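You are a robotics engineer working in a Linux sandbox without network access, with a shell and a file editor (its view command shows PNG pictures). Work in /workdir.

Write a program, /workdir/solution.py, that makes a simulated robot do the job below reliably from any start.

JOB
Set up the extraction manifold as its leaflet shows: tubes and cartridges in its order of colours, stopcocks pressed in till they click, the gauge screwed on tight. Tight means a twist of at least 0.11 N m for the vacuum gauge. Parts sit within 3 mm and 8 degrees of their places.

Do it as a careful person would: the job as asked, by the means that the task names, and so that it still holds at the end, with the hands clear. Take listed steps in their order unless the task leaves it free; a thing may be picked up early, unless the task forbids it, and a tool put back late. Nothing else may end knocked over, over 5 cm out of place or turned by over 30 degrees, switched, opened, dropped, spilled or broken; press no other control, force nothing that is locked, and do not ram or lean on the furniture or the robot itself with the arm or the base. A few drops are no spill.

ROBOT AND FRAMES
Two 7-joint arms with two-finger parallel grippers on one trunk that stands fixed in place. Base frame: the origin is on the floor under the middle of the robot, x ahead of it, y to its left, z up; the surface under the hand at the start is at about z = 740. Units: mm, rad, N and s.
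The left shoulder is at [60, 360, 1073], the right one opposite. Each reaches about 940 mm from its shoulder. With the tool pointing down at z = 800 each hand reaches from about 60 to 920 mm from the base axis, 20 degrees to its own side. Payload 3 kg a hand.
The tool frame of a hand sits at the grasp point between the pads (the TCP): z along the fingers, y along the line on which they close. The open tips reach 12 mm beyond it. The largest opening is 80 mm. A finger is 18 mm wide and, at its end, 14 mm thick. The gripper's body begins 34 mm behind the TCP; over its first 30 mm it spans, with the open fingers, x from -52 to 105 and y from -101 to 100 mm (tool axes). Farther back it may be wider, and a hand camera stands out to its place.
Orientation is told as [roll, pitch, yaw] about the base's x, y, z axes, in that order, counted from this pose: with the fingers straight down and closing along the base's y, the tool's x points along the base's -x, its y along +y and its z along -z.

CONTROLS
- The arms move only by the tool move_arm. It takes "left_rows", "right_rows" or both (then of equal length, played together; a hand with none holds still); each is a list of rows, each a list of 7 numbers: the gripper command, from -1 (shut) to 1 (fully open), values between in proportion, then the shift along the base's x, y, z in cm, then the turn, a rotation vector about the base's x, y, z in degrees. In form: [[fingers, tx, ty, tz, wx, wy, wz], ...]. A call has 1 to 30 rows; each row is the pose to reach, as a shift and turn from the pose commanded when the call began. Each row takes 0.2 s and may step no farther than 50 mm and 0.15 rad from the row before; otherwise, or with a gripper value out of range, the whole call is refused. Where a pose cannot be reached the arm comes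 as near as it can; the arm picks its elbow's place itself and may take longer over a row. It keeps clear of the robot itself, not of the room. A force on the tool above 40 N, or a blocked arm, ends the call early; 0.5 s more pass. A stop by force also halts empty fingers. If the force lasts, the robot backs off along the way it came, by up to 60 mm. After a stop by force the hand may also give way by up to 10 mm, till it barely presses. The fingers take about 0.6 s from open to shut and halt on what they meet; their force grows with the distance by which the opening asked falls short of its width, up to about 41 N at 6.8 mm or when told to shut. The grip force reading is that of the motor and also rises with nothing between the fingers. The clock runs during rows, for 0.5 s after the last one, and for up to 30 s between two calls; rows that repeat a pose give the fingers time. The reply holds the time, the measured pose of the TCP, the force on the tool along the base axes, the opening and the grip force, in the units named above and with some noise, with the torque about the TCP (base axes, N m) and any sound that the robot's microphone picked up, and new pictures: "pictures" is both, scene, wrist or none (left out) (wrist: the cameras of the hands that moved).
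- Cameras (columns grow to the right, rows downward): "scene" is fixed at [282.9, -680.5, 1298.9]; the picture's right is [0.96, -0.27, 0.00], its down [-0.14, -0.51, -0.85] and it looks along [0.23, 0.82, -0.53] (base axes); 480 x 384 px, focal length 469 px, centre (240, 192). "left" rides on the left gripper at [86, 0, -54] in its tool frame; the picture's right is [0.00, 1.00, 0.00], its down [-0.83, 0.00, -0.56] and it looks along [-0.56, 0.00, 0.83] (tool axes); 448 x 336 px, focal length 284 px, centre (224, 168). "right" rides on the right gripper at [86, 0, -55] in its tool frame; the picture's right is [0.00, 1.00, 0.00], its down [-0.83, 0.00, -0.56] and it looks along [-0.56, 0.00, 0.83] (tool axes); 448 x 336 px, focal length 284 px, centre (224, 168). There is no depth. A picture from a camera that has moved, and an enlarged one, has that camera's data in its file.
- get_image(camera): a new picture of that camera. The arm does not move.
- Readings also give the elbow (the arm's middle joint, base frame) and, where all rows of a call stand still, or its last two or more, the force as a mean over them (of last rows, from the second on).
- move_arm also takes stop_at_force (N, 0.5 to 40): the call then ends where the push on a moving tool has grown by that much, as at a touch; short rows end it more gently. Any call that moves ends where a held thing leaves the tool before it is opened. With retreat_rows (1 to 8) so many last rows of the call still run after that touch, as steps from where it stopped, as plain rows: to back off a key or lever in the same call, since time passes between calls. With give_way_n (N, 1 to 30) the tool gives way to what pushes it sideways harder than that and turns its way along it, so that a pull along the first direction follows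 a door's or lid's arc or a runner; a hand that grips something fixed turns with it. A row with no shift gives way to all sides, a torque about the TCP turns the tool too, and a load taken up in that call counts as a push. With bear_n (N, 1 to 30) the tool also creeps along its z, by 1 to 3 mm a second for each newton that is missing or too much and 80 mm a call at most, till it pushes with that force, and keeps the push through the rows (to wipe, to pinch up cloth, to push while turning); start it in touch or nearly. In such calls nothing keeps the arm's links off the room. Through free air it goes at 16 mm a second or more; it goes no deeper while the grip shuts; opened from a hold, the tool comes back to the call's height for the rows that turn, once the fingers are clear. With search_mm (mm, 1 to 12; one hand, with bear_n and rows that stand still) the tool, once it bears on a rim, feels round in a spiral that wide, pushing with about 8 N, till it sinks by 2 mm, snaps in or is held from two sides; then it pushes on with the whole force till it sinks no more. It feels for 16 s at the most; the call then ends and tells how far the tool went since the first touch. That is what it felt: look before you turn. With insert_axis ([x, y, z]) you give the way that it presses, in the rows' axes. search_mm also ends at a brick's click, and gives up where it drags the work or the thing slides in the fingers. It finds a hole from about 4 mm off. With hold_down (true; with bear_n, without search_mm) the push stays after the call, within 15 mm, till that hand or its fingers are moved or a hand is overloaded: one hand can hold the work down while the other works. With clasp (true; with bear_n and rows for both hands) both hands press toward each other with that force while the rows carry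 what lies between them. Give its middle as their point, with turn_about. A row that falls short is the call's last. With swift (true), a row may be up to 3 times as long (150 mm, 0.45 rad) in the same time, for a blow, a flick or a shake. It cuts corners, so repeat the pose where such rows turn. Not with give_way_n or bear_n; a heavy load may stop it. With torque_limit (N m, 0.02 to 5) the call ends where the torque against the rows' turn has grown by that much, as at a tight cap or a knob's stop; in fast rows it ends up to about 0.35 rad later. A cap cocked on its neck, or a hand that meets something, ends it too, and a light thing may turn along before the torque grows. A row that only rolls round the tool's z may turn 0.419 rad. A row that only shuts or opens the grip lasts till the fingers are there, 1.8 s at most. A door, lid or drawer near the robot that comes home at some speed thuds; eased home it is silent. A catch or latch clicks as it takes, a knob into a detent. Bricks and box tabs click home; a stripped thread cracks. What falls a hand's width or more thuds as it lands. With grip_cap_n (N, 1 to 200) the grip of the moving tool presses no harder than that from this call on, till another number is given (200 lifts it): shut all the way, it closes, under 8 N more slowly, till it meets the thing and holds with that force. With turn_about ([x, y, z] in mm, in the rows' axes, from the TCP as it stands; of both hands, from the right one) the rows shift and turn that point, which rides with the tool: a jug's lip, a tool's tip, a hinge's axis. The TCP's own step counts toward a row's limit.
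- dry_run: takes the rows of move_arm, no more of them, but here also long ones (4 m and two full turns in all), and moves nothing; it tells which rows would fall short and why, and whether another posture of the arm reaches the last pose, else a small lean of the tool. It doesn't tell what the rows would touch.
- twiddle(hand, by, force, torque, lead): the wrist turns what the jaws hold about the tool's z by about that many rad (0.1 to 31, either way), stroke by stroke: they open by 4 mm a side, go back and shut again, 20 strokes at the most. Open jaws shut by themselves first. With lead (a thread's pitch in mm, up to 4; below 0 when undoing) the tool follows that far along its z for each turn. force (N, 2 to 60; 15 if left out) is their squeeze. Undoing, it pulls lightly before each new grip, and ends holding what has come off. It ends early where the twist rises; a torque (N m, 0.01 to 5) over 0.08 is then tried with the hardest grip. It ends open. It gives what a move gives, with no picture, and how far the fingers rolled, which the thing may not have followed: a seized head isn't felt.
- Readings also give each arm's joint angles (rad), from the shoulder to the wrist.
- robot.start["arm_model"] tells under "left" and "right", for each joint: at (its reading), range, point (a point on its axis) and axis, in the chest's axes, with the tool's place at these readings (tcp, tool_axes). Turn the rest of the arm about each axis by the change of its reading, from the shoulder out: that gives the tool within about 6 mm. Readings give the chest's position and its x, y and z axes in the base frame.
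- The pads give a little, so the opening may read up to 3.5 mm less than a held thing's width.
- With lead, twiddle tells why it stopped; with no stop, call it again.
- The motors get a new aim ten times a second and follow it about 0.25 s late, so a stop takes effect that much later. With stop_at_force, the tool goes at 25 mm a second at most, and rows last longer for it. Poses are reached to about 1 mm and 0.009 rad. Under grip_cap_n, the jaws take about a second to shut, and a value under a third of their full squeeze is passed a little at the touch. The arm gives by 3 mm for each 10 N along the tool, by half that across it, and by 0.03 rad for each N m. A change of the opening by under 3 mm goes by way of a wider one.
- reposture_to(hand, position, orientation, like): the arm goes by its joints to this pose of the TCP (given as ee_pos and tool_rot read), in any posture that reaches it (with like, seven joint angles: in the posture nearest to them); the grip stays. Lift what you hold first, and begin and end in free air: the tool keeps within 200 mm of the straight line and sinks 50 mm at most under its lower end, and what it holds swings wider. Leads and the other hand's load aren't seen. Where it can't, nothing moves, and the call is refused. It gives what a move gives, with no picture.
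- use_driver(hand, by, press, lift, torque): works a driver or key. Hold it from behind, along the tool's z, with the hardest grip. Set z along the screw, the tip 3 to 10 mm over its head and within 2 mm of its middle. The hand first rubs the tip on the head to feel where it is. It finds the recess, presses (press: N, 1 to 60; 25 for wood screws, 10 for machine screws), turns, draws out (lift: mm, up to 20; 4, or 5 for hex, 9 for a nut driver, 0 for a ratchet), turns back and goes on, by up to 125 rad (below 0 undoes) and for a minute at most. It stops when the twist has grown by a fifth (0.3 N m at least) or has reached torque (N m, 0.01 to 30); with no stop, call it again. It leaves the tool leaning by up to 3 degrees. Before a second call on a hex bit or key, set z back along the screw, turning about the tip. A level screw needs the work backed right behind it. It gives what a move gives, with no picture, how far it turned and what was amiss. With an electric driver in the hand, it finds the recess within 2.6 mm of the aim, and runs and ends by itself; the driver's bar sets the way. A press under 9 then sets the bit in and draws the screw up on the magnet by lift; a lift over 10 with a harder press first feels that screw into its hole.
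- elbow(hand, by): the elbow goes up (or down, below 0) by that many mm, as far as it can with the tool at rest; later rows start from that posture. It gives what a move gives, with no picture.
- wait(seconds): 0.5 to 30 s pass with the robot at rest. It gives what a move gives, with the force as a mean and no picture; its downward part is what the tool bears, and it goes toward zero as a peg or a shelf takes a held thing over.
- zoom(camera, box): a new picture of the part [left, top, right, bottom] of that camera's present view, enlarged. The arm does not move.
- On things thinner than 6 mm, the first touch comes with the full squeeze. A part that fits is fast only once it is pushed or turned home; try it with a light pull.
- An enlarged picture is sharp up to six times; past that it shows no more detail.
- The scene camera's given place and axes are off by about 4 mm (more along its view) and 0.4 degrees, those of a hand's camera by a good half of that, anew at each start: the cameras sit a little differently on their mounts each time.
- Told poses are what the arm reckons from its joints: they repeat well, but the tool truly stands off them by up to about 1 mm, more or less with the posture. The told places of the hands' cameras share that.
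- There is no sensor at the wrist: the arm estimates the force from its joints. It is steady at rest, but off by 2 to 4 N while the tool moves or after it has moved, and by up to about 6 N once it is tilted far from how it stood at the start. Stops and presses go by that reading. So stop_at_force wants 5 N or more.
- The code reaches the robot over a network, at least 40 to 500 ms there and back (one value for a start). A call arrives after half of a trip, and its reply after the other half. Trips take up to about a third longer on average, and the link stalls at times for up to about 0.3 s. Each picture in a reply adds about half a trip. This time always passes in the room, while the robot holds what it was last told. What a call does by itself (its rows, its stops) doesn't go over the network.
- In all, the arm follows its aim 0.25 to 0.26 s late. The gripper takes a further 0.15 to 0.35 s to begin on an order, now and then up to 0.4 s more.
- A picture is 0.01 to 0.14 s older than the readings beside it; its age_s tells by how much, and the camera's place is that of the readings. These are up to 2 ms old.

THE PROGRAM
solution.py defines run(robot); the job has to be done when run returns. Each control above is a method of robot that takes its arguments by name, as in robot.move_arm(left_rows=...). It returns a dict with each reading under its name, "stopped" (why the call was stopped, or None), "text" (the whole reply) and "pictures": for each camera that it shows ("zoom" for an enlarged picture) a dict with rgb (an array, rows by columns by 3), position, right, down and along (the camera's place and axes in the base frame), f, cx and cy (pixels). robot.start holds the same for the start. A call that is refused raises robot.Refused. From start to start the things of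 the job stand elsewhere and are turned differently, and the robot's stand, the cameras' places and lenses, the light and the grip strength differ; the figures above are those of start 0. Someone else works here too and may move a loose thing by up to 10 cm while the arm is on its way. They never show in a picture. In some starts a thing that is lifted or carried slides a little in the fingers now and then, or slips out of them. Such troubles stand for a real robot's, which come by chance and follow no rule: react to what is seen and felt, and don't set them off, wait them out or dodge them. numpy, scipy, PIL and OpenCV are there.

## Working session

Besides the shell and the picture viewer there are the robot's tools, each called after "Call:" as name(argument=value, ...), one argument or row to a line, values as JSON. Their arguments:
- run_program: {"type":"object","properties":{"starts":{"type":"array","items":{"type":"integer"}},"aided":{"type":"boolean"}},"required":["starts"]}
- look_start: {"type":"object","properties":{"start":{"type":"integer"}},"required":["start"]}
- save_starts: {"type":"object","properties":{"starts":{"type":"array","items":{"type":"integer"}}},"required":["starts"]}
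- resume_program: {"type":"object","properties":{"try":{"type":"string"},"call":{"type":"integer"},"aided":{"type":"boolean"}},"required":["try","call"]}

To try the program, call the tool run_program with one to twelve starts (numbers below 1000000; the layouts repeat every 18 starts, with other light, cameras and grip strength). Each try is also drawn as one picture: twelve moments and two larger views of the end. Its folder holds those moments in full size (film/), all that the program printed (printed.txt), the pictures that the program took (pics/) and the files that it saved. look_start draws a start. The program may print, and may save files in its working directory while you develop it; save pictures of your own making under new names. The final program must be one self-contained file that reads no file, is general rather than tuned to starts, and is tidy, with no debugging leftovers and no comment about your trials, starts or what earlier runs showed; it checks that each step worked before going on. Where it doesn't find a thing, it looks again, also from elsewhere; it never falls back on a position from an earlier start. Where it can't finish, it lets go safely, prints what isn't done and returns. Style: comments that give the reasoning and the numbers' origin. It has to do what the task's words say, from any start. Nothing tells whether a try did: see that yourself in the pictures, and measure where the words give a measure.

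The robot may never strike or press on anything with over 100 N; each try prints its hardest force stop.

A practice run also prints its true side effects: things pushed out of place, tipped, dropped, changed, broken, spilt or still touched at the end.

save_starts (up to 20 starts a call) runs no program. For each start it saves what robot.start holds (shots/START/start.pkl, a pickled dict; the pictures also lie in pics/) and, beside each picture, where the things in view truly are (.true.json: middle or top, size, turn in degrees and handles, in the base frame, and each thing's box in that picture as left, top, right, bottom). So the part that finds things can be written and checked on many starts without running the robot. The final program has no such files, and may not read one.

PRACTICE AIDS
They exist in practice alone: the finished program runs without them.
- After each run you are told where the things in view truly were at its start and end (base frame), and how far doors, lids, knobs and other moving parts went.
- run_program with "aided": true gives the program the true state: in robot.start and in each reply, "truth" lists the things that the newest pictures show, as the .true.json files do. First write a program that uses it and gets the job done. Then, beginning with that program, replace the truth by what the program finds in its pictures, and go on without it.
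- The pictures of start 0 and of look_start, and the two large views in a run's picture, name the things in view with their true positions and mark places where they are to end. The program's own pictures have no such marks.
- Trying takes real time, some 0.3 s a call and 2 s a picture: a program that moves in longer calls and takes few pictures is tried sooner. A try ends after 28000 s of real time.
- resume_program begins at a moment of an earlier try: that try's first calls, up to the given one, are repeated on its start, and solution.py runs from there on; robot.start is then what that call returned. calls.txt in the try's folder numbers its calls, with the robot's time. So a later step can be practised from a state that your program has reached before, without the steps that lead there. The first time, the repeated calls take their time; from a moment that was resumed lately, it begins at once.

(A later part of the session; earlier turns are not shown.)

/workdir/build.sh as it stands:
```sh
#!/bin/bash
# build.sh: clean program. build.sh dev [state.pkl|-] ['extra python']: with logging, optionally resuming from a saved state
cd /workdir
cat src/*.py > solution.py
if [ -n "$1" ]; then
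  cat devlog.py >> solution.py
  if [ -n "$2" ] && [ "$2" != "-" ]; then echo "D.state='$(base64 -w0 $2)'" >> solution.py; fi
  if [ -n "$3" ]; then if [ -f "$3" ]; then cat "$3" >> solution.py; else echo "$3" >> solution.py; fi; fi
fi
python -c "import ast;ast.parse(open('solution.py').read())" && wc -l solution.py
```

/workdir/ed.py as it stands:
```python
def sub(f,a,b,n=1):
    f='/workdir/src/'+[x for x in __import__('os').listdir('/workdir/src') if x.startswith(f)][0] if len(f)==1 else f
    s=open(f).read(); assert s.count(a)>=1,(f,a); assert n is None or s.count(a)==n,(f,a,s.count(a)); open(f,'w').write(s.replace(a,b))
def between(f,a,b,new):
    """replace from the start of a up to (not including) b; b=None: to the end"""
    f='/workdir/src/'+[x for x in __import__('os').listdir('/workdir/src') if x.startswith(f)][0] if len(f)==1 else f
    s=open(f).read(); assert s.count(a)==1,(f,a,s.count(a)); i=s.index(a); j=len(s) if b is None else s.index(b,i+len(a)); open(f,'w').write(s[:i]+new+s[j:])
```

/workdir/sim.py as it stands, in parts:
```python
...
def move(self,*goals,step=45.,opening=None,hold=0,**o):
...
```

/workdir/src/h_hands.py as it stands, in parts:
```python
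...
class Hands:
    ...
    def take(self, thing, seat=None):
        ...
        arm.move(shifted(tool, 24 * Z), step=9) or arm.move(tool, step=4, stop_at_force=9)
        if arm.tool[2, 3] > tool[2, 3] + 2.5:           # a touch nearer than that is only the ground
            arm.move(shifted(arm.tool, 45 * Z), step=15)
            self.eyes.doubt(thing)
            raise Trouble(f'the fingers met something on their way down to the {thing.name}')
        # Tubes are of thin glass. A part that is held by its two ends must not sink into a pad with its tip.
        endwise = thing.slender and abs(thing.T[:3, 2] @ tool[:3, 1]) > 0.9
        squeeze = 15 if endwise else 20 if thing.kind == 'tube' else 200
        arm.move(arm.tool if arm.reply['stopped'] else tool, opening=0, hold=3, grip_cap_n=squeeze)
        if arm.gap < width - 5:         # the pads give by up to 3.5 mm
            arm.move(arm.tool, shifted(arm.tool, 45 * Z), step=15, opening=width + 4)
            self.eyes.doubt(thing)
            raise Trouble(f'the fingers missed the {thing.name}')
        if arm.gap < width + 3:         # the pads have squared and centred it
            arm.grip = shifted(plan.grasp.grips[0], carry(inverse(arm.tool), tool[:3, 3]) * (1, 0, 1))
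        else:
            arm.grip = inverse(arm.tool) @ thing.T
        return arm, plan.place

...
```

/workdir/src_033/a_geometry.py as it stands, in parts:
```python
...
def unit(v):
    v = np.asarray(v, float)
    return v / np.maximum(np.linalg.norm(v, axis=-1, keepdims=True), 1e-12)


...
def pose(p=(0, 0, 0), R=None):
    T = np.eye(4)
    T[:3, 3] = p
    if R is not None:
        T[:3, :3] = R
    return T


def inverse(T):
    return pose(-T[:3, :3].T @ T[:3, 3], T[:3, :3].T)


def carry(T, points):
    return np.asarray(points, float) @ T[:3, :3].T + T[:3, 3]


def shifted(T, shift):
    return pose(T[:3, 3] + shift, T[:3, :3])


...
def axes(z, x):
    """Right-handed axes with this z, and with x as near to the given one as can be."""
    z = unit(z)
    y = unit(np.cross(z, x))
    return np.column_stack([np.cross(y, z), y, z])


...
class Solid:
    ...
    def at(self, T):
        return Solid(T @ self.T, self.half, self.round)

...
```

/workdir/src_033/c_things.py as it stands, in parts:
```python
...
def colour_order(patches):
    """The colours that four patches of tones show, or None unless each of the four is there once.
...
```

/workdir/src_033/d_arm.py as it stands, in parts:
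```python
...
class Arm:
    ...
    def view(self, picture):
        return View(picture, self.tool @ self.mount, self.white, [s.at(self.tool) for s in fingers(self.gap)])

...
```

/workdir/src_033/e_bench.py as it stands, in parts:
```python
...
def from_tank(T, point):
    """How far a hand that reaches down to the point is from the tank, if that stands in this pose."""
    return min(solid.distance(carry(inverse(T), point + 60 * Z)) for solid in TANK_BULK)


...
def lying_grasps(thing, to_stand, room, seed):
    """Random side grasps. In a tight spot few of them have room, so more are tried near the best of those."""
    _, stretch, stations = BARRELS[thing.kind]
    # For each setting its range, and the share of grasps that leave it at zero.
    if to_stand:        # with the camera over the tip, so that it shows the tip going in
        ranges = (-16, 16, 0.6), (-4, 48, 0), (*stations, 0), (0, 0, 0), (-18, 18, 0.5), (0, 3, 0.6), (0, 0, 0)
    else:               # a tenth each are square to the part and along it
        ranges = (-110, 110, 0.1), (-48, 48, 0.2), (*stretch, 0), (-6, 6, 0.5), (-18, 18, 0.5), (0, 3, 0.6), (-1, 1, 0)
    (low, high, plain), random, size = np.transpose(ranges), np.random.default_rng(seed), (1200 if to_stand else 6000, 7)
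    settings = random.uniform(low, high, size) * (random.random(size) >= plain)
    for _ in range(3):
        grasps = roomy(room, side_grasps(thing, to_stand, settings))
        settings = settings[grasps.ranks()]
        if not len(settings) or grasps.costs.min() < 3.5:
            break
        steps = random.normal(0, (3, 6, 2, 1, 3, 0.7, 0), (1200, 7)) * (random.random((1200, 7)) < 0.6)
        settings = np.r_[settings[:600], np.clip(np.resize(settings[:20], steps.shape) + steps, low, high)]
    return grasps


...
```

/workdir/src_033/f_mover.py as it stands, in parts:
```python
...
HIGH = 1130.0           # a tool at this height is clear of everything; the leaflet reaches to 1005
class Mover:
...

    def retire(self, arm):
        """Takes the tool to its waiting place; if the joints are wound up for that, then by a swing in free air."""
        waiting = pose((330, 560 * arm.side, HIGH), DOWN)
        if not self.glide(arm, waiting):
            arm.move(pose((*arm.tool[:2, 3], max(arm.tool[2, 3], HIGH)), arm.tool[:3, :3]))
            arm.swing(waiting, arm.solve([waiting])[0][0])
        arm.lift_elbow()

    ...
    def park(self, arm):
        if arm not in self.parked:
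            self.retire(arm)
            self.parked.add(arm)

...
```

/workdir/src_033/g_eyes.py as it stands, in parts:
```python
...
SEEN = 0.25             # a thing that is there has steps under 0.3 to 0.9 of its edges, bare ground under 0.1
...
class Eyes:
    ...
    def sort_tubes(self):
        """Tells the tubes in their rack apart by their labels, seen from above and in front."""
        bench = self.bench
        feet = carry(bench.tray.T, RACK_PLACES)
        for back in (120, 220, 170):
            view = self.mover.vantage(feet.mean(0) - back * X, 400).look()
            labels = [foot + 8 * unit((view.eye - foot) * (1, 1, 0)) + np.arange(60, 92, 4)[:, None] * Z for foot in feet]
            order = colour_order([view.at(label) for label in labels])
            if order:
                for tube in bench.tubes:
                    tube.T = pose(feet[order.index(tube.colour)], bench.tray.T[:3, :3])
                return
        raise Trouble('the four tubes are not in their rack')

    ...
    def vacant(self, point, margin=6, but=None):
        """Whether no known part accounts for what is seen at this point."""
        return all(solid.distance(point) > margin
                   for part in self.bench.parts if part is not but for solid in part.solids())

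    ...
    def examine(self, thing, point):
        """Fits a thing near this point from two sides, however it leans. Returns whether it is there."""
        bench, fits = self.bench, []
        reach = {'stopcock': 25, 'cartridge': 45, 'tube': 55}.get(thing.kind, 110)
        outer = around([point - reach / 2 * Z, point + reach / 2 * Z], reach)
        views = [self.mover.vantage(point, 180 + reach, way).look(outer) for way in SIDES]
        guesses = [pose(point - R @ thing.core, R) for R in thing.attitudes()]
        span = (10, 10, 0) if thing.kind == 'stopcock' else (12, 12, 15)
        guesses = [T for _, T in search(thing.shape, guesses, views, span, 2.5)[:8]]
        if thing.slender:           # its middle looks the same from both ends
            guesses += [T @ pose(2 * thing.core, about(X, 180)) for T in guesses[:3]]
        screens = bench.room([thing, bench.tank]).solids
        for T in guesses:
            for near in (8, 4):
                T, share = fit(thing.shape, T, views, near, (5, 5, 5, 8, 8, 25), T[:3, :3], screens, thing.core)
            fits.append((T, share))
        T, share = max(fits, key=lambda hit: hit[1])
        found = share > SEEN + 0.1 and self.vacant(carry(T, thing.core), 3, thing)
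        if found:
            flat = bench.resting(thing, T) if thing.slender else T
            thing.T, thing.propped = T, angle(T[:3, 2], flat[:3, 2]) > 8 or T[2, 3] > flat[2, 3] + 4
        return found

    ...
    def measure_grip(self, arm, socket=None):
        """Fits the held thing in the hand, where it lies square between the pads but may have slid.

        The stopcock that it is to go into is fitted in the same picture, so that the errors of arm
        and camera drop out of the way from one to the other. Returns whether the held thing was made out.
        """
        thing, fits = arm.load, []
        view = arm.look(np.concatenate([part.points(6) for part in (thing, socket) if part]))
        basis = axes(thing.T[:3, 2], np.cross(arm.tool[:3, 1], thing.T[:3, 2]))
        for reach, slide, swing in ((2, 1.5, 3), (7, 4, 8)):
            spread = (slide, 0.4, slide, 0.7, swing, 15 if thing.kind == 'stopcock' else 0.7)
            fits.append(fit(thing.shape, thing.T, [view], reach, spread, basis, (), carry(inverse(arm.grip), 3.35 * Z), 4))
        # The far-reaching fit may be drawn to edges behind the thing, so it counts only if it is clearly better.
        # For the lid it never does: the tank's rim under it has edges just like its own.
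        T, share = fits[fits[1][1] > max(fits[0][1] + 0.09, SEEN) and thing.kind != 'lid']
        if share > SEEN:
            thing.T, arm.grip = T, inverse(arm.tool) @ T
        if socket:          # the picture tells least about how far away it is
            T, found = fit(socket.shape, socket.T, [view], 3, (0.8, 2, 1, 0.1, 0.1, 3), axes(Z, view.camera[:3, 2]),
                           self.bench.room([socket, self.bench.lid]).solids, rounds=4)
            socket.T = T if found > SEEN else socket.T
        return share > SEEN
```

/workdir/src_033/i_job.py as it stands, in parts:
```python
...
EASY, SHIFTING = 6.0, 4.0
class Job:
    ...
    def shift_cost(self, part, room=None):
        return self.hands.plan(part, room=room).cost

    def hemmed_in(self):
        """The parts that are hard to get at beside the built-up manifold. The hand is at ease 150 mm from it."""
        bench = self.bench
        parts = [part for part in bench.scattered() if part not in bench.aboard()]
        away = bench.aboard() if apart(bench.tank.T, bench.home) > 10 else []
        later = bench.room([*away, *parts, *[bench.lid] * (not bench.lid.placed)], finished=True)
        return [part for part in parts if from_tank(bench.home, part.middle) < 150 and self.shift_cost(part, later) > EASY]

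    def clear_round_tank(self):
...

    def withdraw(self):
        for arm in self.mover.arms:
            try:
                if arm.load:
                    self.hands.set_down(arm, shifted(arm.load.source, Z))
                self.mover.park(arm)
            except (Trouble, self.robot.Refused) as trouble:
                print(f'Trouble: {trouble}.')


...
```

```bash
cd /workdir && python - <<'EOF'
from ed import *
sub('f','''    def retire(self, arm):''','''    def soar(self, arm):
        arm.move(pose((*arm.tool[:2, 3], max(arm.tool[2, 3], HIGH)), arm.tool[:3, :3]))

    def retire(self, arm):''')
sub('f','''            arm.move(pose((*arm.tool[:2, 3], max(arm.tool[2, 3], HIGH)), arm.tool[:3, :3]))
            arm.swing''','''            self.soar(arm)
            arm.swing''')
sub('i','''    def withdraw(self):
''','''    def withdraw(self):
        """Lays down what a hand still holds, and takes the hands up and clear."""
''')
sub('i','''                self.mover.park(arm)
''','''                self.mover.soar(arm)
''')
sub('h','''        arm.move(arm.tool if arm.reply['stopped'] else tool, opening=0, hold=3, grip_cap_n=squeeze)
        if arm.gap < width - 5:         # the pads give by up to 3.5 mm
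            arm.move(arm.tool, shifted(arm.tool, 45 * Z), step=15, opening=width + 4)
''','''        jammed = arm.move(arm.tool if arm.reply['stopped'] else tool, opening=0, hold=3, grip_cap_n=squeeze)
        if jammed or arm.gap < width - 5:           # the pads give by up to 3.5 mm
            arm.move(arm.tool, opening=max(width, arm.gap) + 4, hold=2)
            arm.move(shifted(arm.tool, 45 * Z), step=15)
''')
sub('g','''        found = share > SEEN + 0.1 and self.vacant(carry(T, thing.core), 3, thing)''','''        found = share > SEEN + 0.05 and self.vacant(carry(T, thing.core), 3, thing)''')
sub('e','''    (low, high, plain), random, size = np.transpose(ranges), np.random.default_rng(seed), (1200 if to_stand else 6000, 7)
''','''    low, high, plain = np.transpose(ranges)
    random, size = np.random.default_rng(seed), (1200 if to_stand else 6000, 7)
''')
sub('g','''            labels = [foot + 8 * unit((view.eye - foot) * (1, 1, 0)) + np.arange(60, 92, 4)[:, None] * Z for foot in feet]
            order = colour_order([view.at(label) for label in labels])
''','''            fronts = feet + 8 * unit((view.eye - feet) * (1, 1, 0))
            order = colour_order([view.at(front + np.arange(60, 92, 4)[:, None] * Z) for front in fronts])
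''')
sub('g','''        basis = axes(thing.T[:3, 2], np.cross(arm.tool[:3, 1], thing.T[:3, 2]))
''','''        basis = axes(thing.T[:3, 2], np.cross(arm.tool[:3, 1], thing.T[:3, 2]))
        pads = carry(inverse(arm.grip), 3.35 * Z)
''')
sub('g','''basis, (), carry(inverse(arm.grip), 3.35 * Z), 4))''','''basis, pivot=pads, rounds=4))''')
sub('i','''        return [part for part in parts if from_tank(bench.home, part.middle) < 150 and self.shift_cost(part, later) > EASY]
''','''        near = [part for part in parts if from_tank(bench.home, part.middle) < 150]
        return [part for part in near if self.shift_cost(part, later) > EASY]
''')
EOF
awk 'length>120 {print FILENAME": "FNR": "length}' src/*.py; ./build.sh; sleep 420; cut -c1-700 tmp/simA.txt tmp/simB.txt
```

```text
2239 solution.py
2 [550. 108.] ok cpu 190 t 856 carrL4 DRAG[  0. 220.] ~sL2 ~cR2 ~cL3 DRAG[0. 0.] sL2 sR4 sL5 ~sR5 sR2 cR3 ~cR4 cL2 cL2 cR2 gaugL6
3 [500.  58.] ok cpu 207 t 853 carrL7 lidL3 DRAG[  0. 220.] ~cL5 DRAG[0. 0.] sR7 sR9 ~sR6 sL2 ~sR7 sR2 ~cR3 cR3 ~cR7 cR2 cL2 cR2 gaugR5
15 [500. 208.] ok cpu 160 t 714 carrL5 lidL3 ~gaugL6 sR3 sL5 ~sL2 sL2 ~sL4 sL2 cR3 cL7 ~cR2 cL4 cR7 gaugL4
8 [650.  58.] ok cpu 243 t 861 DRAG[  0. 220.] ~sR4 ~cL4 ~cL2 DRAG[0. 0.] sR2 sR3 sL3 ~sR5 sL2 ~cR3 ~sR4 sR2 cL2 cL5 cL9 cR2 gaugR2
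14 [500. 108.] ok cpu 164 t 771 carrL7 lidL3 ~sR3 DRAG[  0. 220.] ~sR4 DRAG[0. 0.] sR2 sR2 sR6 sL7 cR3 cR7 cL4 cR7 gaugR6
```

```bash
cd /workdir && cut -c1-300 tmp/simB.txt | tail -1; pkill -f sim.py; rm -rf src_033; cp -r src src_034; ./build.sh dev
```

```text
14 [500. 108.] ok cpu 164 t 771 carrL7 lidL3 ~sR3 DRAG[  0. 220.] ~sR4 DRAG[0. 0.] sR2 sR2 sR6 sL7 cR3 cR7 cL4 cR7 gaugR6
2389 solution.py
```

Call:
run_program(
  starts=[84,85,86,87,88,89,90,91,92,93,94,95],
  aided=true,
)

```text
start 84: the program ran to its end; ended at 1135 s after 445 calls; force stops 1, the hardest at 40 N; side effects: none; picture: runs/034_start84/film.png
truly, at the start (base frame, mm): tube carrier middle [510.0, 238.0, 802.0], turned -90.0 degrees; manifold lid middle [635.0, 238.0, 767.0], turned -90.0 degrees; collection tube middle [660.0, -274.0, 796.0], turned -90.0 degrees; extraction cartridge middle [610.0, -147.0, 755.0], turned 116.0 degrees; collection tube middle [660.0, -189.0, 796.0], turned -92.0 degrees; extraction cartridge middle [454.0, -397.0, 749.0], turned -75.0 degrees; collection tube middle [660.0, -316.0, 796.0], turned -90.0 degrees; extraction cartridge middle [364.0, -101.0, 749.0], turned -112.0 degrees; collection tube middle [660.0, -232.0, 796.0], turned -90.0 degrees; extraction cartridge middle [555.0, -455.0, 749.0], turned 14.0 degrees; stopcock middle [681.0, -68.0, 752.0], turned -111.0 degrees; stopcock middle [510.0, -372.0, 746.0], turned 79.0 degrees; stopcock middle [377.0, -328.0, 746.0], turned 3.0 degrees; stopcock middle [420.0, -127.0, 752.0], turned 59.0 degrees; vacuum gauge middle [429.0, 170.0, 762.0], turned 127.0 degrees; manifold tank middle [600.0, -21.0, 812.0], turned -90.0 degrees
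truly, at the end (base frame, mm): tube carrier middle [599.0, 12.0, 813.0], turned -89.0 degrees; manifold lid middle [598.0, 11.0, 893.0], turned -89.0 degrees; collection tube middle [598.0, 82.0, 811.0], turned -84.0 degrees; extraction cartridge middle [644.0, -480.0, 749.0], turned -4.0 degrees; collection tube middle [599.0, 42.0, 811.0], turned -92.0 degrees; extraction cartridge middle [481.0, -461.0, 749.0], turned -165.0 degrees; collection tube middle [600.0, -16.0, 811.0], turned 77.0 degrees; extraction cartridge middle [362.0, -104.0, 749.0], turned -119.0 degrees; collection tube middle [600.0, -57.0, 811.0], turned -85.0 degrees; extraction cartridge middle [555.0, -455.0, 749.0], turned 14.0 degrees; stopcock middle [593.0, 40.0, 899.0], turned -88.0 degrees; stopcock middle [511.0, -376.0, 746.0], turned 86.0 degrees; stopcock middle [592.0, 80.0, 899.0], turned -88.0 degrees; stopcock middle [594.0, -18.0, 899.0], turned -90.0 degrees; vacuum gauge middle [428.0, 156.0, 762.0], turned 127.0 degrees
Trouble: the tank did not follow the hand.
Trouble: the fingers met something on their way down to the stopcock.
Trouble: the fingers met something on their way down to the stopcock.
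Trouble: the fingers met something on their way down to the stopcock.
Trouble: the fingers met something on their way down to the stopcock.
Trouble: the fingers met something on their way down to the stopcock.
Trouble: the fingers met something on their way down to the stopcock.
Trouble: the fingers met something on their way down to the stopcock.
Trouble: the fingers met something on their way down to the stopcock.
Stopping: it went wrong 8 times over.
Not done: stopcock, red cartridge, yellow cartridge, green cartridge, blue cartridge, gauge, tightening the gauge.
robot 1135s cpu 364s calls 445 pics 94

start 85: the program ran to its end; ended at 1531 s after 574 calls; force stops 0; side effects: none; picture: runs/034_start85/film.png
truly, at the start (base frame, mm): tube carrier middle [629.0, 349.0, 802.0], turned 81.0 degrees; manifold lid middle [735.0, 338.0, 767.0], turned -90.0 degrees; collection tube middle [760.0, -174.0, 796.0], turned -90.0 degrees; extraction cartridge middle [593.0, -273.0, 753.0], turned -173.0 degrees; collection tube middle [760.0, -90.0, 796.0], turned -90.0 degrees; extraction cartridge middle [513.0, -161.0, 756.0], turned -91.0 degrees; collection tube middle [760.0, -216.0, 796.0], turned -90.0 degrees; extraction cartridge middle [518.0, -39.0, 757.0], turned 115.0 degrees; collection tube middle [760.0, -132.0, 796.0], turned -90.0 degrees; extraction cartridge middle [521.0, 11.0, 756.0], turned -57.0 degrees; stopcock middle [655.0, -283.0, 746.0], turned -148.0 degrees; stopcock middle [795.0, -13.0, 752.0], turned -78.0 degrees; stopcock middle [554.0, 112.0, 752.0], turned 100.0 degrees; stopcock middle [497.0, -104.0, 756.0], turned 111.0 degrees; vacuum gauge middle [516.0, -234.0, 762.0], turned -167.0 degrees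; manifold tank middle [700.0, 79.0, 812.0], turned -90.0 degrees
truly, at the end (base frame, mm): tube carrier middle [697.0, 109.0, 813.0], turned 92.0 degrees; manifold lid middle [697.0, 108.0, 893.0], turned -89.0 degrees; collection tube middle [695.0, 178.0, 811.0], turned -93.0 degrees; extraction cartridge middle [696.0, 177.0, 944.0], turned 69.0 degrees; collection tube middle [696.0, 138.0, 811.0], turned -89.0 degrees; extraction cartridge middle [697.0, 136.0, 944.0], turned -50.0 degrees; collection tube middle [698.0, 79.0, 811.0], turned -92.0 degrees; extraction cartridge middle [698.0, 79.0, 944.0], turned -148.0 degrees; collection tube middle [699.0, 40.0, 811.0], turned -89.0 degrees; extraction cartridge middle [699.0, 39.0, 944.0], turned 173.0 degrees; stopcock middle [693.0, 79.0, 899.0], turned -89.0 degrees; stopcock middle [692.0, 137.0, 899.0], turned -89.0 degrees; stopcock middle [691.0, 177.0, 899.0], turned -89.0 degrees; stopcock middle [694.0, 39.0, 899.0], turned -89.0 degrees; vacuum gauge middle [701.0, -34.0, 834.0], turned 118.0 degrees; manifold tank middle [698.0, 80.0, 812.0], turned -89.0 degrees
The manifold is set up.
robot 1531s cpu 217s calls 574 pics 114

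start 86: the program ran to its end; ended at 1723 s after 674 calls; force stops 1, the hardest at 40 N; side effects: none; picture: runs/034_start86/film.png
truly, at the start (base frame, mm): tube carrier middle [365.0, 336.0, 802.0], turned -112.0 degrees; manifold lid middle [538.0, 321.0, 767.0], turned 93.0 degrees; collection tube middle [560.0, -174.0, 796.0], turned -90.0 degrees; extraction cartridge middle [303.0, -119.0, 758.0], turned 149.0 degrees; collection tube middle [560.0, -90.0, 796.0], turned -90.0 degrees; extraction cartridge middle [340.0, -311.0, 749.0], turned 62.0 degrees; collection tube middle [560.0, -216.0, 796.0], turned -90.0 degrees; extraction cartridge middle [520.0, -232.0, 757.0], turned -150.0 degrees; collection tube middle [560.0, -132.0, 796.0], turned -90.0 degrees; extraction cartridge middle [392.0, -264.0, 749.0], turned 82.0 degrees; stopcock middle [434.0, 129.0, 752.0], turned 84.0 degrees; stopcock middle [271.0, -37.0, 746.0], turned 65.0 degrees; stopcock middle [574.0, -23.0, 752.0], turned 19.0 degrees; stopcock middle [478.0, -287.0, 746.0], turned -12.0 degrees; vacuum gauge middle [411.0, 28.0, 762.0], turned 59.0 degrees; manifold tank middle [500.0, 79.0, 812.0], turned -90.0 degrees
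truly, at the end (base frame, mm): manifold lid middle [498.0, 112.0, 893.0], turned 90.0 degrees; extraction cartridge middle [498.0, 181.0, 944.0], turned -58.0 degrees; extraction cartridge middle [498.0, 141.0, 944.0], turned -131.0 degrees; extraction cartridge middle [499.0, 83.0, 944.0], turned -110.0 degrees; extraction cartridge middle [499.0, 43.0, 944.0], turned -118.0 degrees; stopcock middle [493.0, 83.0, 899.0], turned -90.0 degrees; stopcock middle [494.0, 43.0, 899.0], turned -89.0 degrees; stopcock middle [493.0, 141.0, 899.0], turned -90.0 degrees; stopcock middle [493.0, 181.0, 899.0], turned -90.0 degrees; vacuum gauge middle [500.0, -32.0, 834.0], turned 105.0 degrees; manifold tank middle [498.0, 82.0, 812.0], turned -89.0 degrees; manifold kit tray middle [454.0, 89.0, 758.0], turned -90.0 degrees
Trouble: the tank did not follow the hand.
Trouble: the stopcock slipped out of the fingers.
The manifold is set up.
robot 1723s cpu 289s calls 674 pics 130

start 87: the program ran to its end; ended at 1309 s after 515 calls; force stops 0; side effects: none; picture: runs/034_start87/film.png
truly, at the start (base frame, mm): tube carrier middle [386.0, 449.0, 802.0], turned -45.0 degrees; manifold lid middle [535.0, 438.0, 767.0], turned -90.0 degrees; collection tube middle [560.0, -74.0, 796.0], turned -90.0 degrees; extraction cartridge middle [624.0, -206.0, 749.0], turned 52.0 degrees; collection tube middle [560.0, 10.0, 796.0], turned -90.0 degrees; extraction cartridge middle [464.0, -236.0, 749.0], turned -158.0 degrees; collection tube middle [560.0, -116.0, 796.0], turned -90.0 degrees; extraction cartridge middle [279.0, 33.0, 755.0], turned -65.0 degrees; collection tube middle [560.0, -32.0, 796.0], turned -90.0 degrees; extraction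 cartridge middle [348.0, -227.0, 749.0], turned -109.0 degrees; stopcock middle [363.0, 52.0, 752.0], turned 36.0 degrees; stopcock middle [321.0, 190.0, 752.0], turned -91.0 degrees; stopcock middle [572.0, -209.0, 746.0], turned 6.0 degrees; stopcock middle [599.0, -98.0, 752.0], turned -89.0 degrees; vacuum gauge middle [335.0, 316.0, 762.0], turned 13.0 degrees; manifold tank middle [500.0, 179.0, 812.0], turned -90.0 degrees
truly, at the end (base frame, mm): tube carrier middle [500.0, 208.0, 813.0], turned -91.0 degrees; manifold lid middle [501.0, 209.0, 893.0], turned -90.0 degrees; extraction cartridge middle [502.0, 278.0, 944.0], turned -112.0 degrees; collection tube middle [501.0, 237.0, 811.0], turned -91.0 degrees; extraction cartridge middle [502.0, 238.0, 944.0], turned -147.0 degrees; extraction cartridge middle [502.0, 180.0, 944.0], turned -87.0 degrees; extraction cartridge middle [501.0, 140.0, 944.0], turned -132.0 degrees; stopcock middle [496.0, 180.0, 899.0], turned -90.0 degrees; stopcock middle [496.0, 140.0, 899.0], turned -90.0 degrees; stopcock middle [496.0, 238.0, 899.0], turned -91.0 degrees; stopcock middle [497.0, 278.0, 899.0], turned -90.0 degrees; vacuum gauge middle [500.0, 65.0, 834.0], turned 60.0 degrees; manifold tank middle [500.0, 179.0, 812.0], turned -90.0 degrees; manifold kit tray middle [455.0, 200.0, 758.0], turned -90.0 degrees
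The manifold is set up.
robot 1309s cpu 214s calls 515 pics 103

start 88: the program ran to its end; ended at 1475 s after 582 calls; force stops 0; side effects: none; picture: runs/034_start88/film.png
truly, at the start (base frame, mm): tube carrier middle [400.0, 211.0, 802.0], turned 88.0 degrees; manifold lid middle [535.0, 238.0, 767.0], turned -90.0 degrees; collection tube middle [560.0, -274.0, 796.0], turned -90.0 degrees; extraction cartridge middle [545.0, -425.0, 749.0], turned 90.0 degrees; collection tube middle [560.0, -190.0, 796.0], turned -90.0 degrees; extraction cartridge middle [419.0, -251.0, 755.0], turned -158.0 degrees; collection tube middle [560.0, -316.0, 796.0], turned -90.0 degrees; extraction cartridge middle [422.0, -369.0, 753.0], turned -148.0 degrees; collection tube middle [560.0, -232.0, 796.0], turned -90.0 degrees; extraction cartridge middle [592.0, -117.0, 756.0], turned 58.0 degrees; stopcock middle [382.0, 69.0, 752.0], turned 86.0 degrees; stopcock middle [500.0, -366.0, 747.0], turned 76.0 degrees; stopcock middle [526.0, -197.0, 752.0], turned 132.0 degrees; stopcock middle [351.0, -360.0, 749.0], turned 94.0 degrees; vacuum gauge middle [332.0, -25.0, 762.0], turned -178.0 degrees; manifold tank middle [500.0, -21.0, 812.0], turned -90.0 degrees
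truly, at the end (base frame, mm): tube carrier middle [497.0, 11.0, 813.0], turned 91.0 degrees; manifold lid middle [496.0, 10.0, 893.0], turned -89.0 degrees; collection tube middle [496.0, 80.0, 811.0], turned -89.0 degrees; extraction cartridge middle [495.0, 78.0, 944.0], turned -129.0 degrees; collection tube middle [497.0, 40.0, 811.0], turned -88.0 degrees; extraction cartridge middle [496.0, 38.0, 944.0], turned -110.0 degrees; collection tube middle [498.0, -18.0, 811.0], turned 90.0 degrees; extraction cartridge middle [497.0, -19.0, 944.0], turned 101.0 degrees; collection tube middle [499.0, -58.0, 811.0], turned -89.0 degrees; extraction cartridge middle [498.0, -60.0, 944.0], turned -142.0 degrees; stopcock middle [492.0, -20.0, 899.0], turned -88.0 degrees; stopcock middle [490.0, 78.0, 899.0], turned -89.0 degrees; stopcock middle [491.0, 38.0, 899.0], turned -88.0 degrees; stopcock middle [493.0, -59.0, 899.0], turned -89.0 degrees; vacuum gauge middle [500.0, -134.0, 834.0], turned 48.0 degrees; manifold tank middle [498.0, -20.0, 812.0], turned -89.0 degrees
Trouble: the green cartridge slipped out of the fingers.
The manifold is set up.
robot 1475s cpu 295s calls 582 pics 118

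start 89: the program ran to its end; ended at 1547 s after 609 calls; force stops 0; side effects: none; picture: runs/034_start89/film.png
truly, at the start (base frame, mm): tube carrier middle [396.0, 219.0, 802.0], turned 102.0 degrees; manifold lid middle [535.0, 238.0, 767.0], turned -90.0 degrees; collection tube middle [560.0, -274.0, 796.0], turned -90.0 degrees; extraction cartridge middle [397.0, -105.0, 755.0], turned -88.0 degrees; collection tube middle [560.0, -190.0, 796.0], turned -90.0 degrees; extraction cartridge middle [491.0, -439.0, 749.0], turned -41.0 degrees; collection tube middle [560.0, -316.0, 796.0], turned -90.0 degrees; extraction cartridge middle [573.0, 12.0, 755.0], turned -151.0 degrees; collection tube middle [560.0, -232.0, 796.0], turned -90.0 degrees; extraction cartridge middle [307.0, -166.0, 757.0], turned -81.0 degrees; stopcock middle [322.0, -389.0, 746.0], turned 174.0 degrees; stopcock middle [447.0, -459.0, 746.0], turned 109.0 degrees; stopcock middle [357.0, -8.0, 752.0], turned 15.0 degrees; stopcock middle [276.0, -315.0, 746.0], turned -40.0 degrees; vacuum gauge middle [408.0, 33.0, 762.0], turned 98.0 degrees; manifold tank middle [500.0, -21.0, 812.0], turned -90.0 degrees
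truly, at the end (base frame, mm): tube carrier middle [500.0, 11.0, 813.0], turned 92.0 degrees; manifold lid middle [499.0, 8.0, 893.0], turned -88.0 degrees; collection tube middle [498.0, 80.0, 811.0], turned -90.0 degrees; extraction cartridge middle [497.0, 76.0, 944.0], turned -64.0 degrees; collection tube middle [499.0, 40.0, 811.0], turned -88.0 degrees; extraction cartridge middle [498.0, 36.0, 944.0], turned -25.0 degrees; collection tube middle [501.0, -18.0, 811.0], turned 94.0 degrees; extraction cartridge middle [500.0, -21.0, 944.0], turned -52.0 degrees; collection tube middle [502.0, -58.0, 811.0], turned -87.0 degrees; extraction cartridge middle [501.0, -61.0, 944.0], turned -113.0 degrees; stopcock middle [493.0, 37.0, 899.0], turned -89.0 degrees; stopcock middle [495.0, -21.0, 899.0], turned -88.0 degrees; stopcock middle [492.0, 77.0, 899.0], turned -88.0 degrees; stopcock middle [496.0, -61.0, 899.0], turned -89.0 degrees; vacuum gauge middle [503.0, -134.0, 834.0], turned -138.0 degrees; manifold tank middle [500.0, -20.0, 812.0], turned -88.0 degrees
Trouble: the yellow cartridge is not where it should be.
The manifold is set up.
robot 1547s cpu 264s calls 609 pics 125

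start 90: the program ran to its end; ended at 630 s after 254 calls; force stops 0; side effects: none; picture: runs/034_start90/film.png
truly, at the start (base frame, mm): tube carrier middle [450.0, 308.0, 802.0], turned 93.0 degrees; manifold lid middle [585.0, 338.0, 767.0], turned -90.0 degrees; collection tube middle [610.0, -174.0, 796.0], turned -90.0 degrees; extraction cartridge middle [647.0, -186.0, 755.0], turned -176.0 degrees; collection tube middle [610.0, -90.0, 796.0], turned -90.0 degrees; extraction cartridge middle [575.0, -184.0, 755.0], turned 5.0 degrees; collection tube middle [610.0, -216.0, 796.0], turned -90.0 degrees; extraction cartridge middle [472.0, -153.0, 755.0], turned -14.0 degrees; collection tube middle [610.0, -132.0, 796.0], turned -90.0 degrees; extraction cartridge middle [626.0, -40.0, 755.0], turned -45.0 degrees; stopcock middle [396.0, 101.0, 752.0], turned 157.0 degrees; stopcock middle [323.0, -182.0, 746.0], turned 12.0 degrees; stopcock middle [340.0, 73.0, 750.0], turned -2.0 degrees; stopcock middle [483.0, -255.0, 753.0], turned 66.0 degrees; vacuum gauge middle [425.0, -8.0, 762.0], turned 60.0 degrees; manifold tank middle [550.0, 79.0, 812.0], turned -90.0 degrees
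truly, at the end (base frame, mm): tube carrier middle [552.0, 107.0, 813.0], turned 90.0 degrees; manifold lid middle [551.0, 109.0, 893.0], turned -90.0 degrees; extraction cartridge middle [647.0, -186.0, 755.0], turned -176.0 degrees; extraction cartridge middle [571.0, 336.0, 755.0], turned -175.0 degrees; extraction cartridge middle [472.0, -153.0, 755.0], turned -14.0 degrees; extraction cartridge middle [638.0, -342.0, 749.0], turned -18.0 degrees; stopcock middle [396.0, 101.0, 752.0], turned 157.0 degrees; stopcock middle [323.0, -182.0, 746.0], turned 12.0 degrees; stopcock middle [340.0, 73.0, 750.0], turned -2.0 degrees; stopcock middle [482.0, -255.0, 753.0], turned 61.0 degrees; vacuum gauge middle [425.0, -8.0, 762.0], turned 60.0 degrees; manifold tank middle [550.0, 79.0, 812.0], turned -90.0 degrees
Trouble: the lid does not go in.
Trouble: no hand has room to take the red cartridge.
Trouble: no hand has room to take the red cartridge.
Trouble: no hand has room to take the red cartridge.
Trouble: no hand has room to take the red cartridge.
Trouble: no hand has room to take the red cartridge.
Trouble: no hand has room to take the red cartridge.
Trouble: no hand has room to take the red cartridge.
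Trouble: no hand has room to take the red cartridge.
Stopping: it went wrong 8 times over.
Not done: stopcock, stopcock, stopcock, stopcock, red cartridge, yellow cartridge, green cartridge, blue cartridge, gauge, tightening the gauge.
robot 630s cpu 213s calls 254 pics 63

start 91: the program ran to its end; ended at 1569 s after 598 calls; force stops 0; side effects: none; picture: runs/034_start91/film.png
truly, at the start (base frame, mm): tube carrier middle [444.0, 354.0, 802.0], turned -131.0 degrees; manifold lid middle [585.0, 338.0, 767.0], turned -90.0 degrees; collection tube middle [610.0, -174.0, 796.0], turned -90.0 degrees; extraction cartridge middle [447.0, 200.0, 755.0], turned -80.0 degrees; collection tube middle [610.0, -90.0, 796.0], turned -90.0 degrees; extraction cartridge middle [470.0, -81.0, 755.0], turned 0.0 degrees; collection tube middle [610.0, -216.0, 796.0], turned -90.0 degrees; extraction cartridge middle [382.0, -171.0, 755.0], turned -155.0 degrees; collection tube middle [610.0, -132.0, 796.0], turned -90.0 degrees; extraction cartridge middle [499.0, -244.0, 757.0], turned 58.0 degrees; stopcock middle [330.0, 78.0, 746.0], turned -37.0 degrees; stopcock middle [705.0, -148.0, 746.0], turned -133.0 degrees; stopcock middle [332.0, -143.0, 746.0], turned -134.0 degrees; stopcock middle [415.0, 118.0, 752.0], turned 41.0 degrees; vacuum gauge middle [462.0, 26.0, 762.0], turned 132.0 degrees; manifold tank middle [550.0, 79.0, 812.0], turned -90.0 degrees
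truly, at the end (base frame, mm): tube carrier middle [545.0, 107.0, 813.0], turned 91.0 degrees; manifold lid middle [548.0, 106.0, 893.0], turned -89.0 degrees; collection tube middle [544.0, 177.0, 811.0], turned -89.0 degrees; extraction cartridge middle [547.0, 175.0, 944.0], turned -78.0 degrees; collection tube middle [545.0, 137.0, 811.0], turned -90.0 degrees; extraction cartridge middle [548.0, 135.0, 944.0], turned 171.0 degrees; collection tube middle [546.0, 78.0, 811.0], turned -88.0 degrees; extraction cartridge middle [549.0, 77.0, 944.0], turned 68.0 degrees; collection tube middle [547.0, 38.0, 811.0], turned -89.0 degrees; extraction cartridge middle [550.0, 37.0, 944.0], turned -124.0 degrees; stopcock middle [542.0, 175.0, 899.0], turned -89.0 degrees; stopcock middle [543.0, 135.0, 899.0], turned -90.0 degrees; stopcock middle [545.0, 37.0, 899.0], turned -89.0 degrees; stopcock middle [544.0, 77.0, 899.0], turned -89.0 degrees; vacuum gauge middle [550.0, -36.0, 834.0], turned 42.0 degrees; manifold tank middle [548.0, 78.0, 812.0], turned -89.0 degrees
Trouble: the right hand has no room to take the gauge.
The manifold is set up.
robot 1568s cpu 296s calls 598 pics 112

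start 92: the program ran to its end; ended at 1605 s after 654 calls; force stops 0; side effects: none; picture: runs/034_start92/film.png
truly, at the start (base frame, mm): tube carrier middle [460.0, 338.0, 802.0], turned -90.0 degrees; manifold lid middle [585.0, 338.0, 767.0], turned -90.0 degrees; collection tube middle [610.0, -174.0, 796.0], turned -90.0 degrees; extraction cartridge middle [479.0, 115.0, 755.0], turned 156.0 degrees; collection tube middle [610.0, -90.0, 796.0], turned -90.0 degrees; extraction cartridge middle [356.0, -123.0, 757.0], turned -152.0 degrees; collection tube middle [610.0, -216.0, 796.0], turned -90.0 degrees; extraction cartridge middle [461.0, 217.0, 755.0], turned 84.0 degrees; collection tube middle [610.0, -132.0, 796.0], turned -90.0 degrees; extraction cartridge middle [626.0, 2.0, 755.0], turned -22.0 degrees; stopcock middle [319.0, 15.0, 746.0], turned 24.0 degrees; stopcock middle [627.0, 73.0, 752.0], turned -125.0 degrees; stopcock middle [443.0, -293.0, 746.0], turned -169.0 degrees; stopcock middle [364.0, -204.0, 752.0], turned -11.0 degrees; vacuum gauge middle [335.0, 186.0, 756.0], turned 13.0 degrees; manifold tank middle [550.0, 79.0, 812.0], turned -90.0 degrees
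truly, at the end (base frame, mm): tube carrier middle [549.0, 109.0, 813.0], turned 91.0 degrees; manifold lid middle [551.0, 108.0, 893.0], turned -89.0 degrees; collection tube middle [548.0, 179.0, 811.0], turned -90.0 degrees; extraction cartridge middle [550.0, 177.0, 944.0], turned -35.0 degrees; collection tube middle [548.0, 139.0, 811.0], turned -89.0 degrees; extraction cartridge middle [551.0, 137.0, 944.0], turned -118.0 degrees; collection tube middle [550.0, 81.0, 811.0], turned -88.0 degrees; extraction cartridge middle [552.0, 79.0, 944.0], turned -85.0 degrees; collection tube middle [551.0, 41.0, 811.0], turned -90.0 degrees; extraction cartridge middle [553.0, 40.0, 944.0], turned -171.0 degrees; stopcock middle [545.0, 177.0, 899.0], turned -89.0 degrees; stopcock middle [546.0, 137.0, 899.0], turned -89.0 degrees; stopcock middle [547.0, 79.0, 899.0], turned -89.0 degrees; stopcock middle [547.0, 39.0, 899.0], turned -89.0 degrees; vacuum gauge middle [553.0, -35.0, 834.0], turned 59.0 degrees; manifold tank middle [551.0, 78.0, 812.0], turned -89.0 degrees
The manifold is set up.
robot 1605s cpu 261s calls 654 pics 130

start 93: the program ran to its end; ended at 1672 s after 600 calls; force stops 0; side effects: none; picture: runs/034_start93/film.png
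truly, at the start (base frame, mm): tube carrier middle [345.0, 243.0, 802.0], turned 83.0 degrees; manifold lid middle [510.0, 297.0, 767.0], turned 165.0 degrees; collection tube middle [560.0, -224.0, 796.0], turned -90.0 degrees; extraction cartridge middle [515.0, -135.0, 755.0], turned -22.0 degrees; collection tube middle [560.0, -140.0, 796.0], turned -90.0 degrees; extraction cartridge middle [354.0, -328.0, 749.0], turned 83.0 degrees; collection tube middle [560.0, -266.0, 796.0], turned -90.0 degrees; extraction cartridge middle [247.0, -316.0, 747.0], turned -140.0 degrees; collection tube middle [560.0, -182.0, 796.0], turned -90.0 degrees; extraction cartridge middle [624.0, -355.0, 749.0], turned -176.0 degrees; stopcock middle [281.0, -29.0, 746.0], turned 155.0 degrees; stopcock middle [628.0, -286.0, 746.0], turned 6.0 degrees; stopcock middle [410.0, -322.0, 746.0], turned -3.0 degrees; stopcock middle [407.0, -270.0, 752.0], turned -15.0 degrees; vacuum gauge middle [356.0, 29.0, 762.0], turned 38.0 degrees; extraction manifold leaflet middle [742.0, 17.0, 873.0], turned -87.0 degrees
truly, at the end (base frame, mm): tube carrier middle [500.0, 56.0, 813.0], turned 90.0 degrees; manifold lid middle [502.0, 58.0, 893.0], turned 90.0 degrees; collection tube middle [501.0, 125.0, 811.0], turned -89.0 degrees; extraction cartridge middle [502.0, 127.0, 944.0], turned -109.0 degrees; collection tube middle [500.0, 85.0, 811.0], turned -90.0 degrees; extraction cartridge middle [502.0, 87.0, 944.0], turned 69.0 degrees; collection tube middle [500.0, 27.0, 811.0], turned -88.0 degrees; extraction cartridge middle [502.0, 29.0, 944.0], turned -111.0 degrees; collection tube middle [500.0, -13.0, 811.0], turned -88.0 degrees; extraction cartridge middle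 [501.0, -11.0, 944.0], turned -160.0 degrees; stopcock middle [496.0, 29.0, 899.0], turned -90.0 degrees; stopcock middle [496.0, -11.0, 899.0], turned -91.0 degrees; stopcock middle [497.0, 126.0, 899.0], turned -88.0 degrees; stopcock middle [497.0, 87.0, 899.0], turned -91.0 degrees; vacuum gauge middle [500.0, -85.0, 834.0], turned 85.0 degrees; manifold tank middle [501.0, 29.0, 812.0], turned -90.0 degrees
Trouble: the fingers missed the carrier.
Trouble: the fingers met something on their way down to the stopcock.
The manifold is set up.
robot 1672s cpu 318s calls 600 pics 117

start 94: the program ran to its end; ended at 1755 s after 662 calls; force stops 0; side effects: none; picture: runs/034_start94/film.png
truly, at the start (base frame, mm): tube carrier middle [497.0, 355.0, 802.0], turned -86.0 degrees; manifold lid middle [685.0, 388.0, 767.0], turned -90.0 degrees; collection tube middle [710.0, -124.0, 796.0], turned -90.0 degrees; extraction cartridge middle [674.0, -100.0, 755.0], turned 176.0 degrees; collection tube middle [710.0, -40.0, 796.0], turned -90.0 degrees; extraction cartridge middle [740.0, 20.0, 756.0], turned 79.0 degrees; collection tube middle [710.0, -166.0, 796.0], turned -90.0 degrees; extraction cartridge middle [659.0, -172.0, 757.0], turned -178.0 degrees; collection tube middle [710.0, -82.0, 796.0], turned -90.0 degrees; extraction cartridge middle [500.0, 181.0, 755.0], turned -162.0 degrees; stopcock middle [430.0, -180.0, 746.0], turned 145.0 degrees; stopcock middle [656.0, -227.0, 746.0], turned -67.0 degrees; stopcock middle [561.0, 35.0, 752.0], turned -157.0 degrees; stopcock middle [582.0, -119.0, 752.0], turned -24.0 degrees; vacuum gauge middle [471.0, 53.0, 762.0], turned -158.0 degrees; manifold tank middle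 [650.0, 129.0, 812.0], turned -90.0 degrees
truly, at the end (base frame, mm): tube carrier middle [647.0, 160.0, 813.0], turned 92.0 degrees; manifold lid middle [645.0, 157.0, 893.0], turned -88.0 degrees; collection tube middle [644.0, 229.0, 811.0], turned -67.0 degrees; extraction cartridge middle [642.0, 226.0, 944.0], turned 116.0 degrees; extraction cartridge middle [644.0, 186.0, 944.0], turned -8.0 degrees; extraction cartridge middle [646.0, 128.0, 944.0], turned -141.0 degrees; extraction cartridge middle [648.0, 88.0, 944.0], turned -132.0 degrees; stopcock middle [641.0, 128.0, 899.0], turned -88.0 degrees; stopcock middle [639.0, 186.0, 899.0], turned -88.0 degrees; stopcock middle [643.0, 88.0, 899.0], turned -88.0 degrees; stopcock middle [637.0, 226.0, 899.0], turned -88.0 degrees; vacuum gauge middle [652.0, 15.0, 834.0], turned 66.0 degrees; manifold tank middle [647.0, 129.0, 812.0], turned -88.0 degrees; manifold kit tray middle [606.0, 147.0, 758.0], turned -90.0 degrees
Trouble: the stopcock slipped out of the fingers.
Trouble: the green cartridge slipped out of the fingers.
Trouble: the fingers missed the gauge.
The manifold is set up.
robot 1755s cpu 358s calls 662 pics 131

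start 95: the program ran to its end; ended at 1530 s after 544 calls; force stops 0; side effects: none; picture: runs/034_start95/film.png
truly, at the start (base frame, mm): tube carrier middle [410.0, 388.0, 802.0], turned -90.0 degrees; manifold lid middle [535.0, 388.0, 767.0], turned -90.0 degrees; collection tube middle [560.0, -124.0, 796.0], turned -90.0 degrees; extraction cartridge middle [321.0, -226.0, 753.0], turned -174.0 degrees; collection tube middle [560.0, -40.0, 796.0], turned -90.0 degrees; extraction cartridge middle [599.0, -222.0, 749.0], turned 105.0 degrees; collection tube middle [560.0, -166.0, 796.0], turned -90.0 degrees; extraction cartridge middle [342.0, 241.0, 755.0], turned 35.0 degrees; collection tube middle [560.0, -82.0, 796.0], turned -90.0 degrees; extraction cartridge middle [368.0, 6.0, 755.0], turned 81.0 degrees; stopcock middle [524.0, -21.0, 752.0], turned 12.0 degrees; stopcock middle [403.0, -238.0, 746.0], turned -18.0 degrees; stopcock middle [401.0, 160.0, 752.0], turned 5.0 degrees; stopcock middle [322.0, -105.0, 752.0], turned 158.0 degrees; vacuum gauge middle [310.0, 106.0, 762.0], turned -122.0 degrees; manifold tank middle [500.0, 129.0, 812.0], turned -90.0 degrees
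truly, at the end (base frame, mm): tube carrier middle [500.0, 161.0, 813.0], turned 90.0 degrees; manifold lid middle [502.0, 160.0, 893.0], turned -90.0 degrees; collection tube middle [500.0, 231.0, 811.0], turned -90.0 degrees; extraction cartridge middle [502.0, 229.0, 944.0], turned 57.0 degrees; extraction cartridge middle [502.0, 189.0, 944.0], turned 161.0 degrees; extraction cartridge middle [502.0, 131.0, 944.0], turned 84.0 degrees; extraction cartridge middle [502.0, 91.0, 944.0], turned -171.0 degrees; stopcock middle [497.0, 131.0, 899.0], turned -89.0 degrees; stopcock middle [496.0, 229.0, 899.0], turned -90.0 degrees; stopcock middle [497.0, 189.0, 899.0], turned -90.0 degrees; stopcock middle [497.0, 91.0, 899.0], turned -89.0 degrees; vacuum gauge middle [501.0, 17.0, 834.0], turned 150.0 degrees; manifold tank middle [501.0, 131.0, 812.0], turned -90.0 degrees; manifold kit tray middle [455.0, 147.0, 758.0], turned -90.0 degrees
Trouble: the fingers met something on their way down to the yellow cartridge.
Trouble: the fingers met something on their way down to the yellow cartridge.
The manifold is set up.
robot 1530s cpu 307s calls 544 pics 110
```

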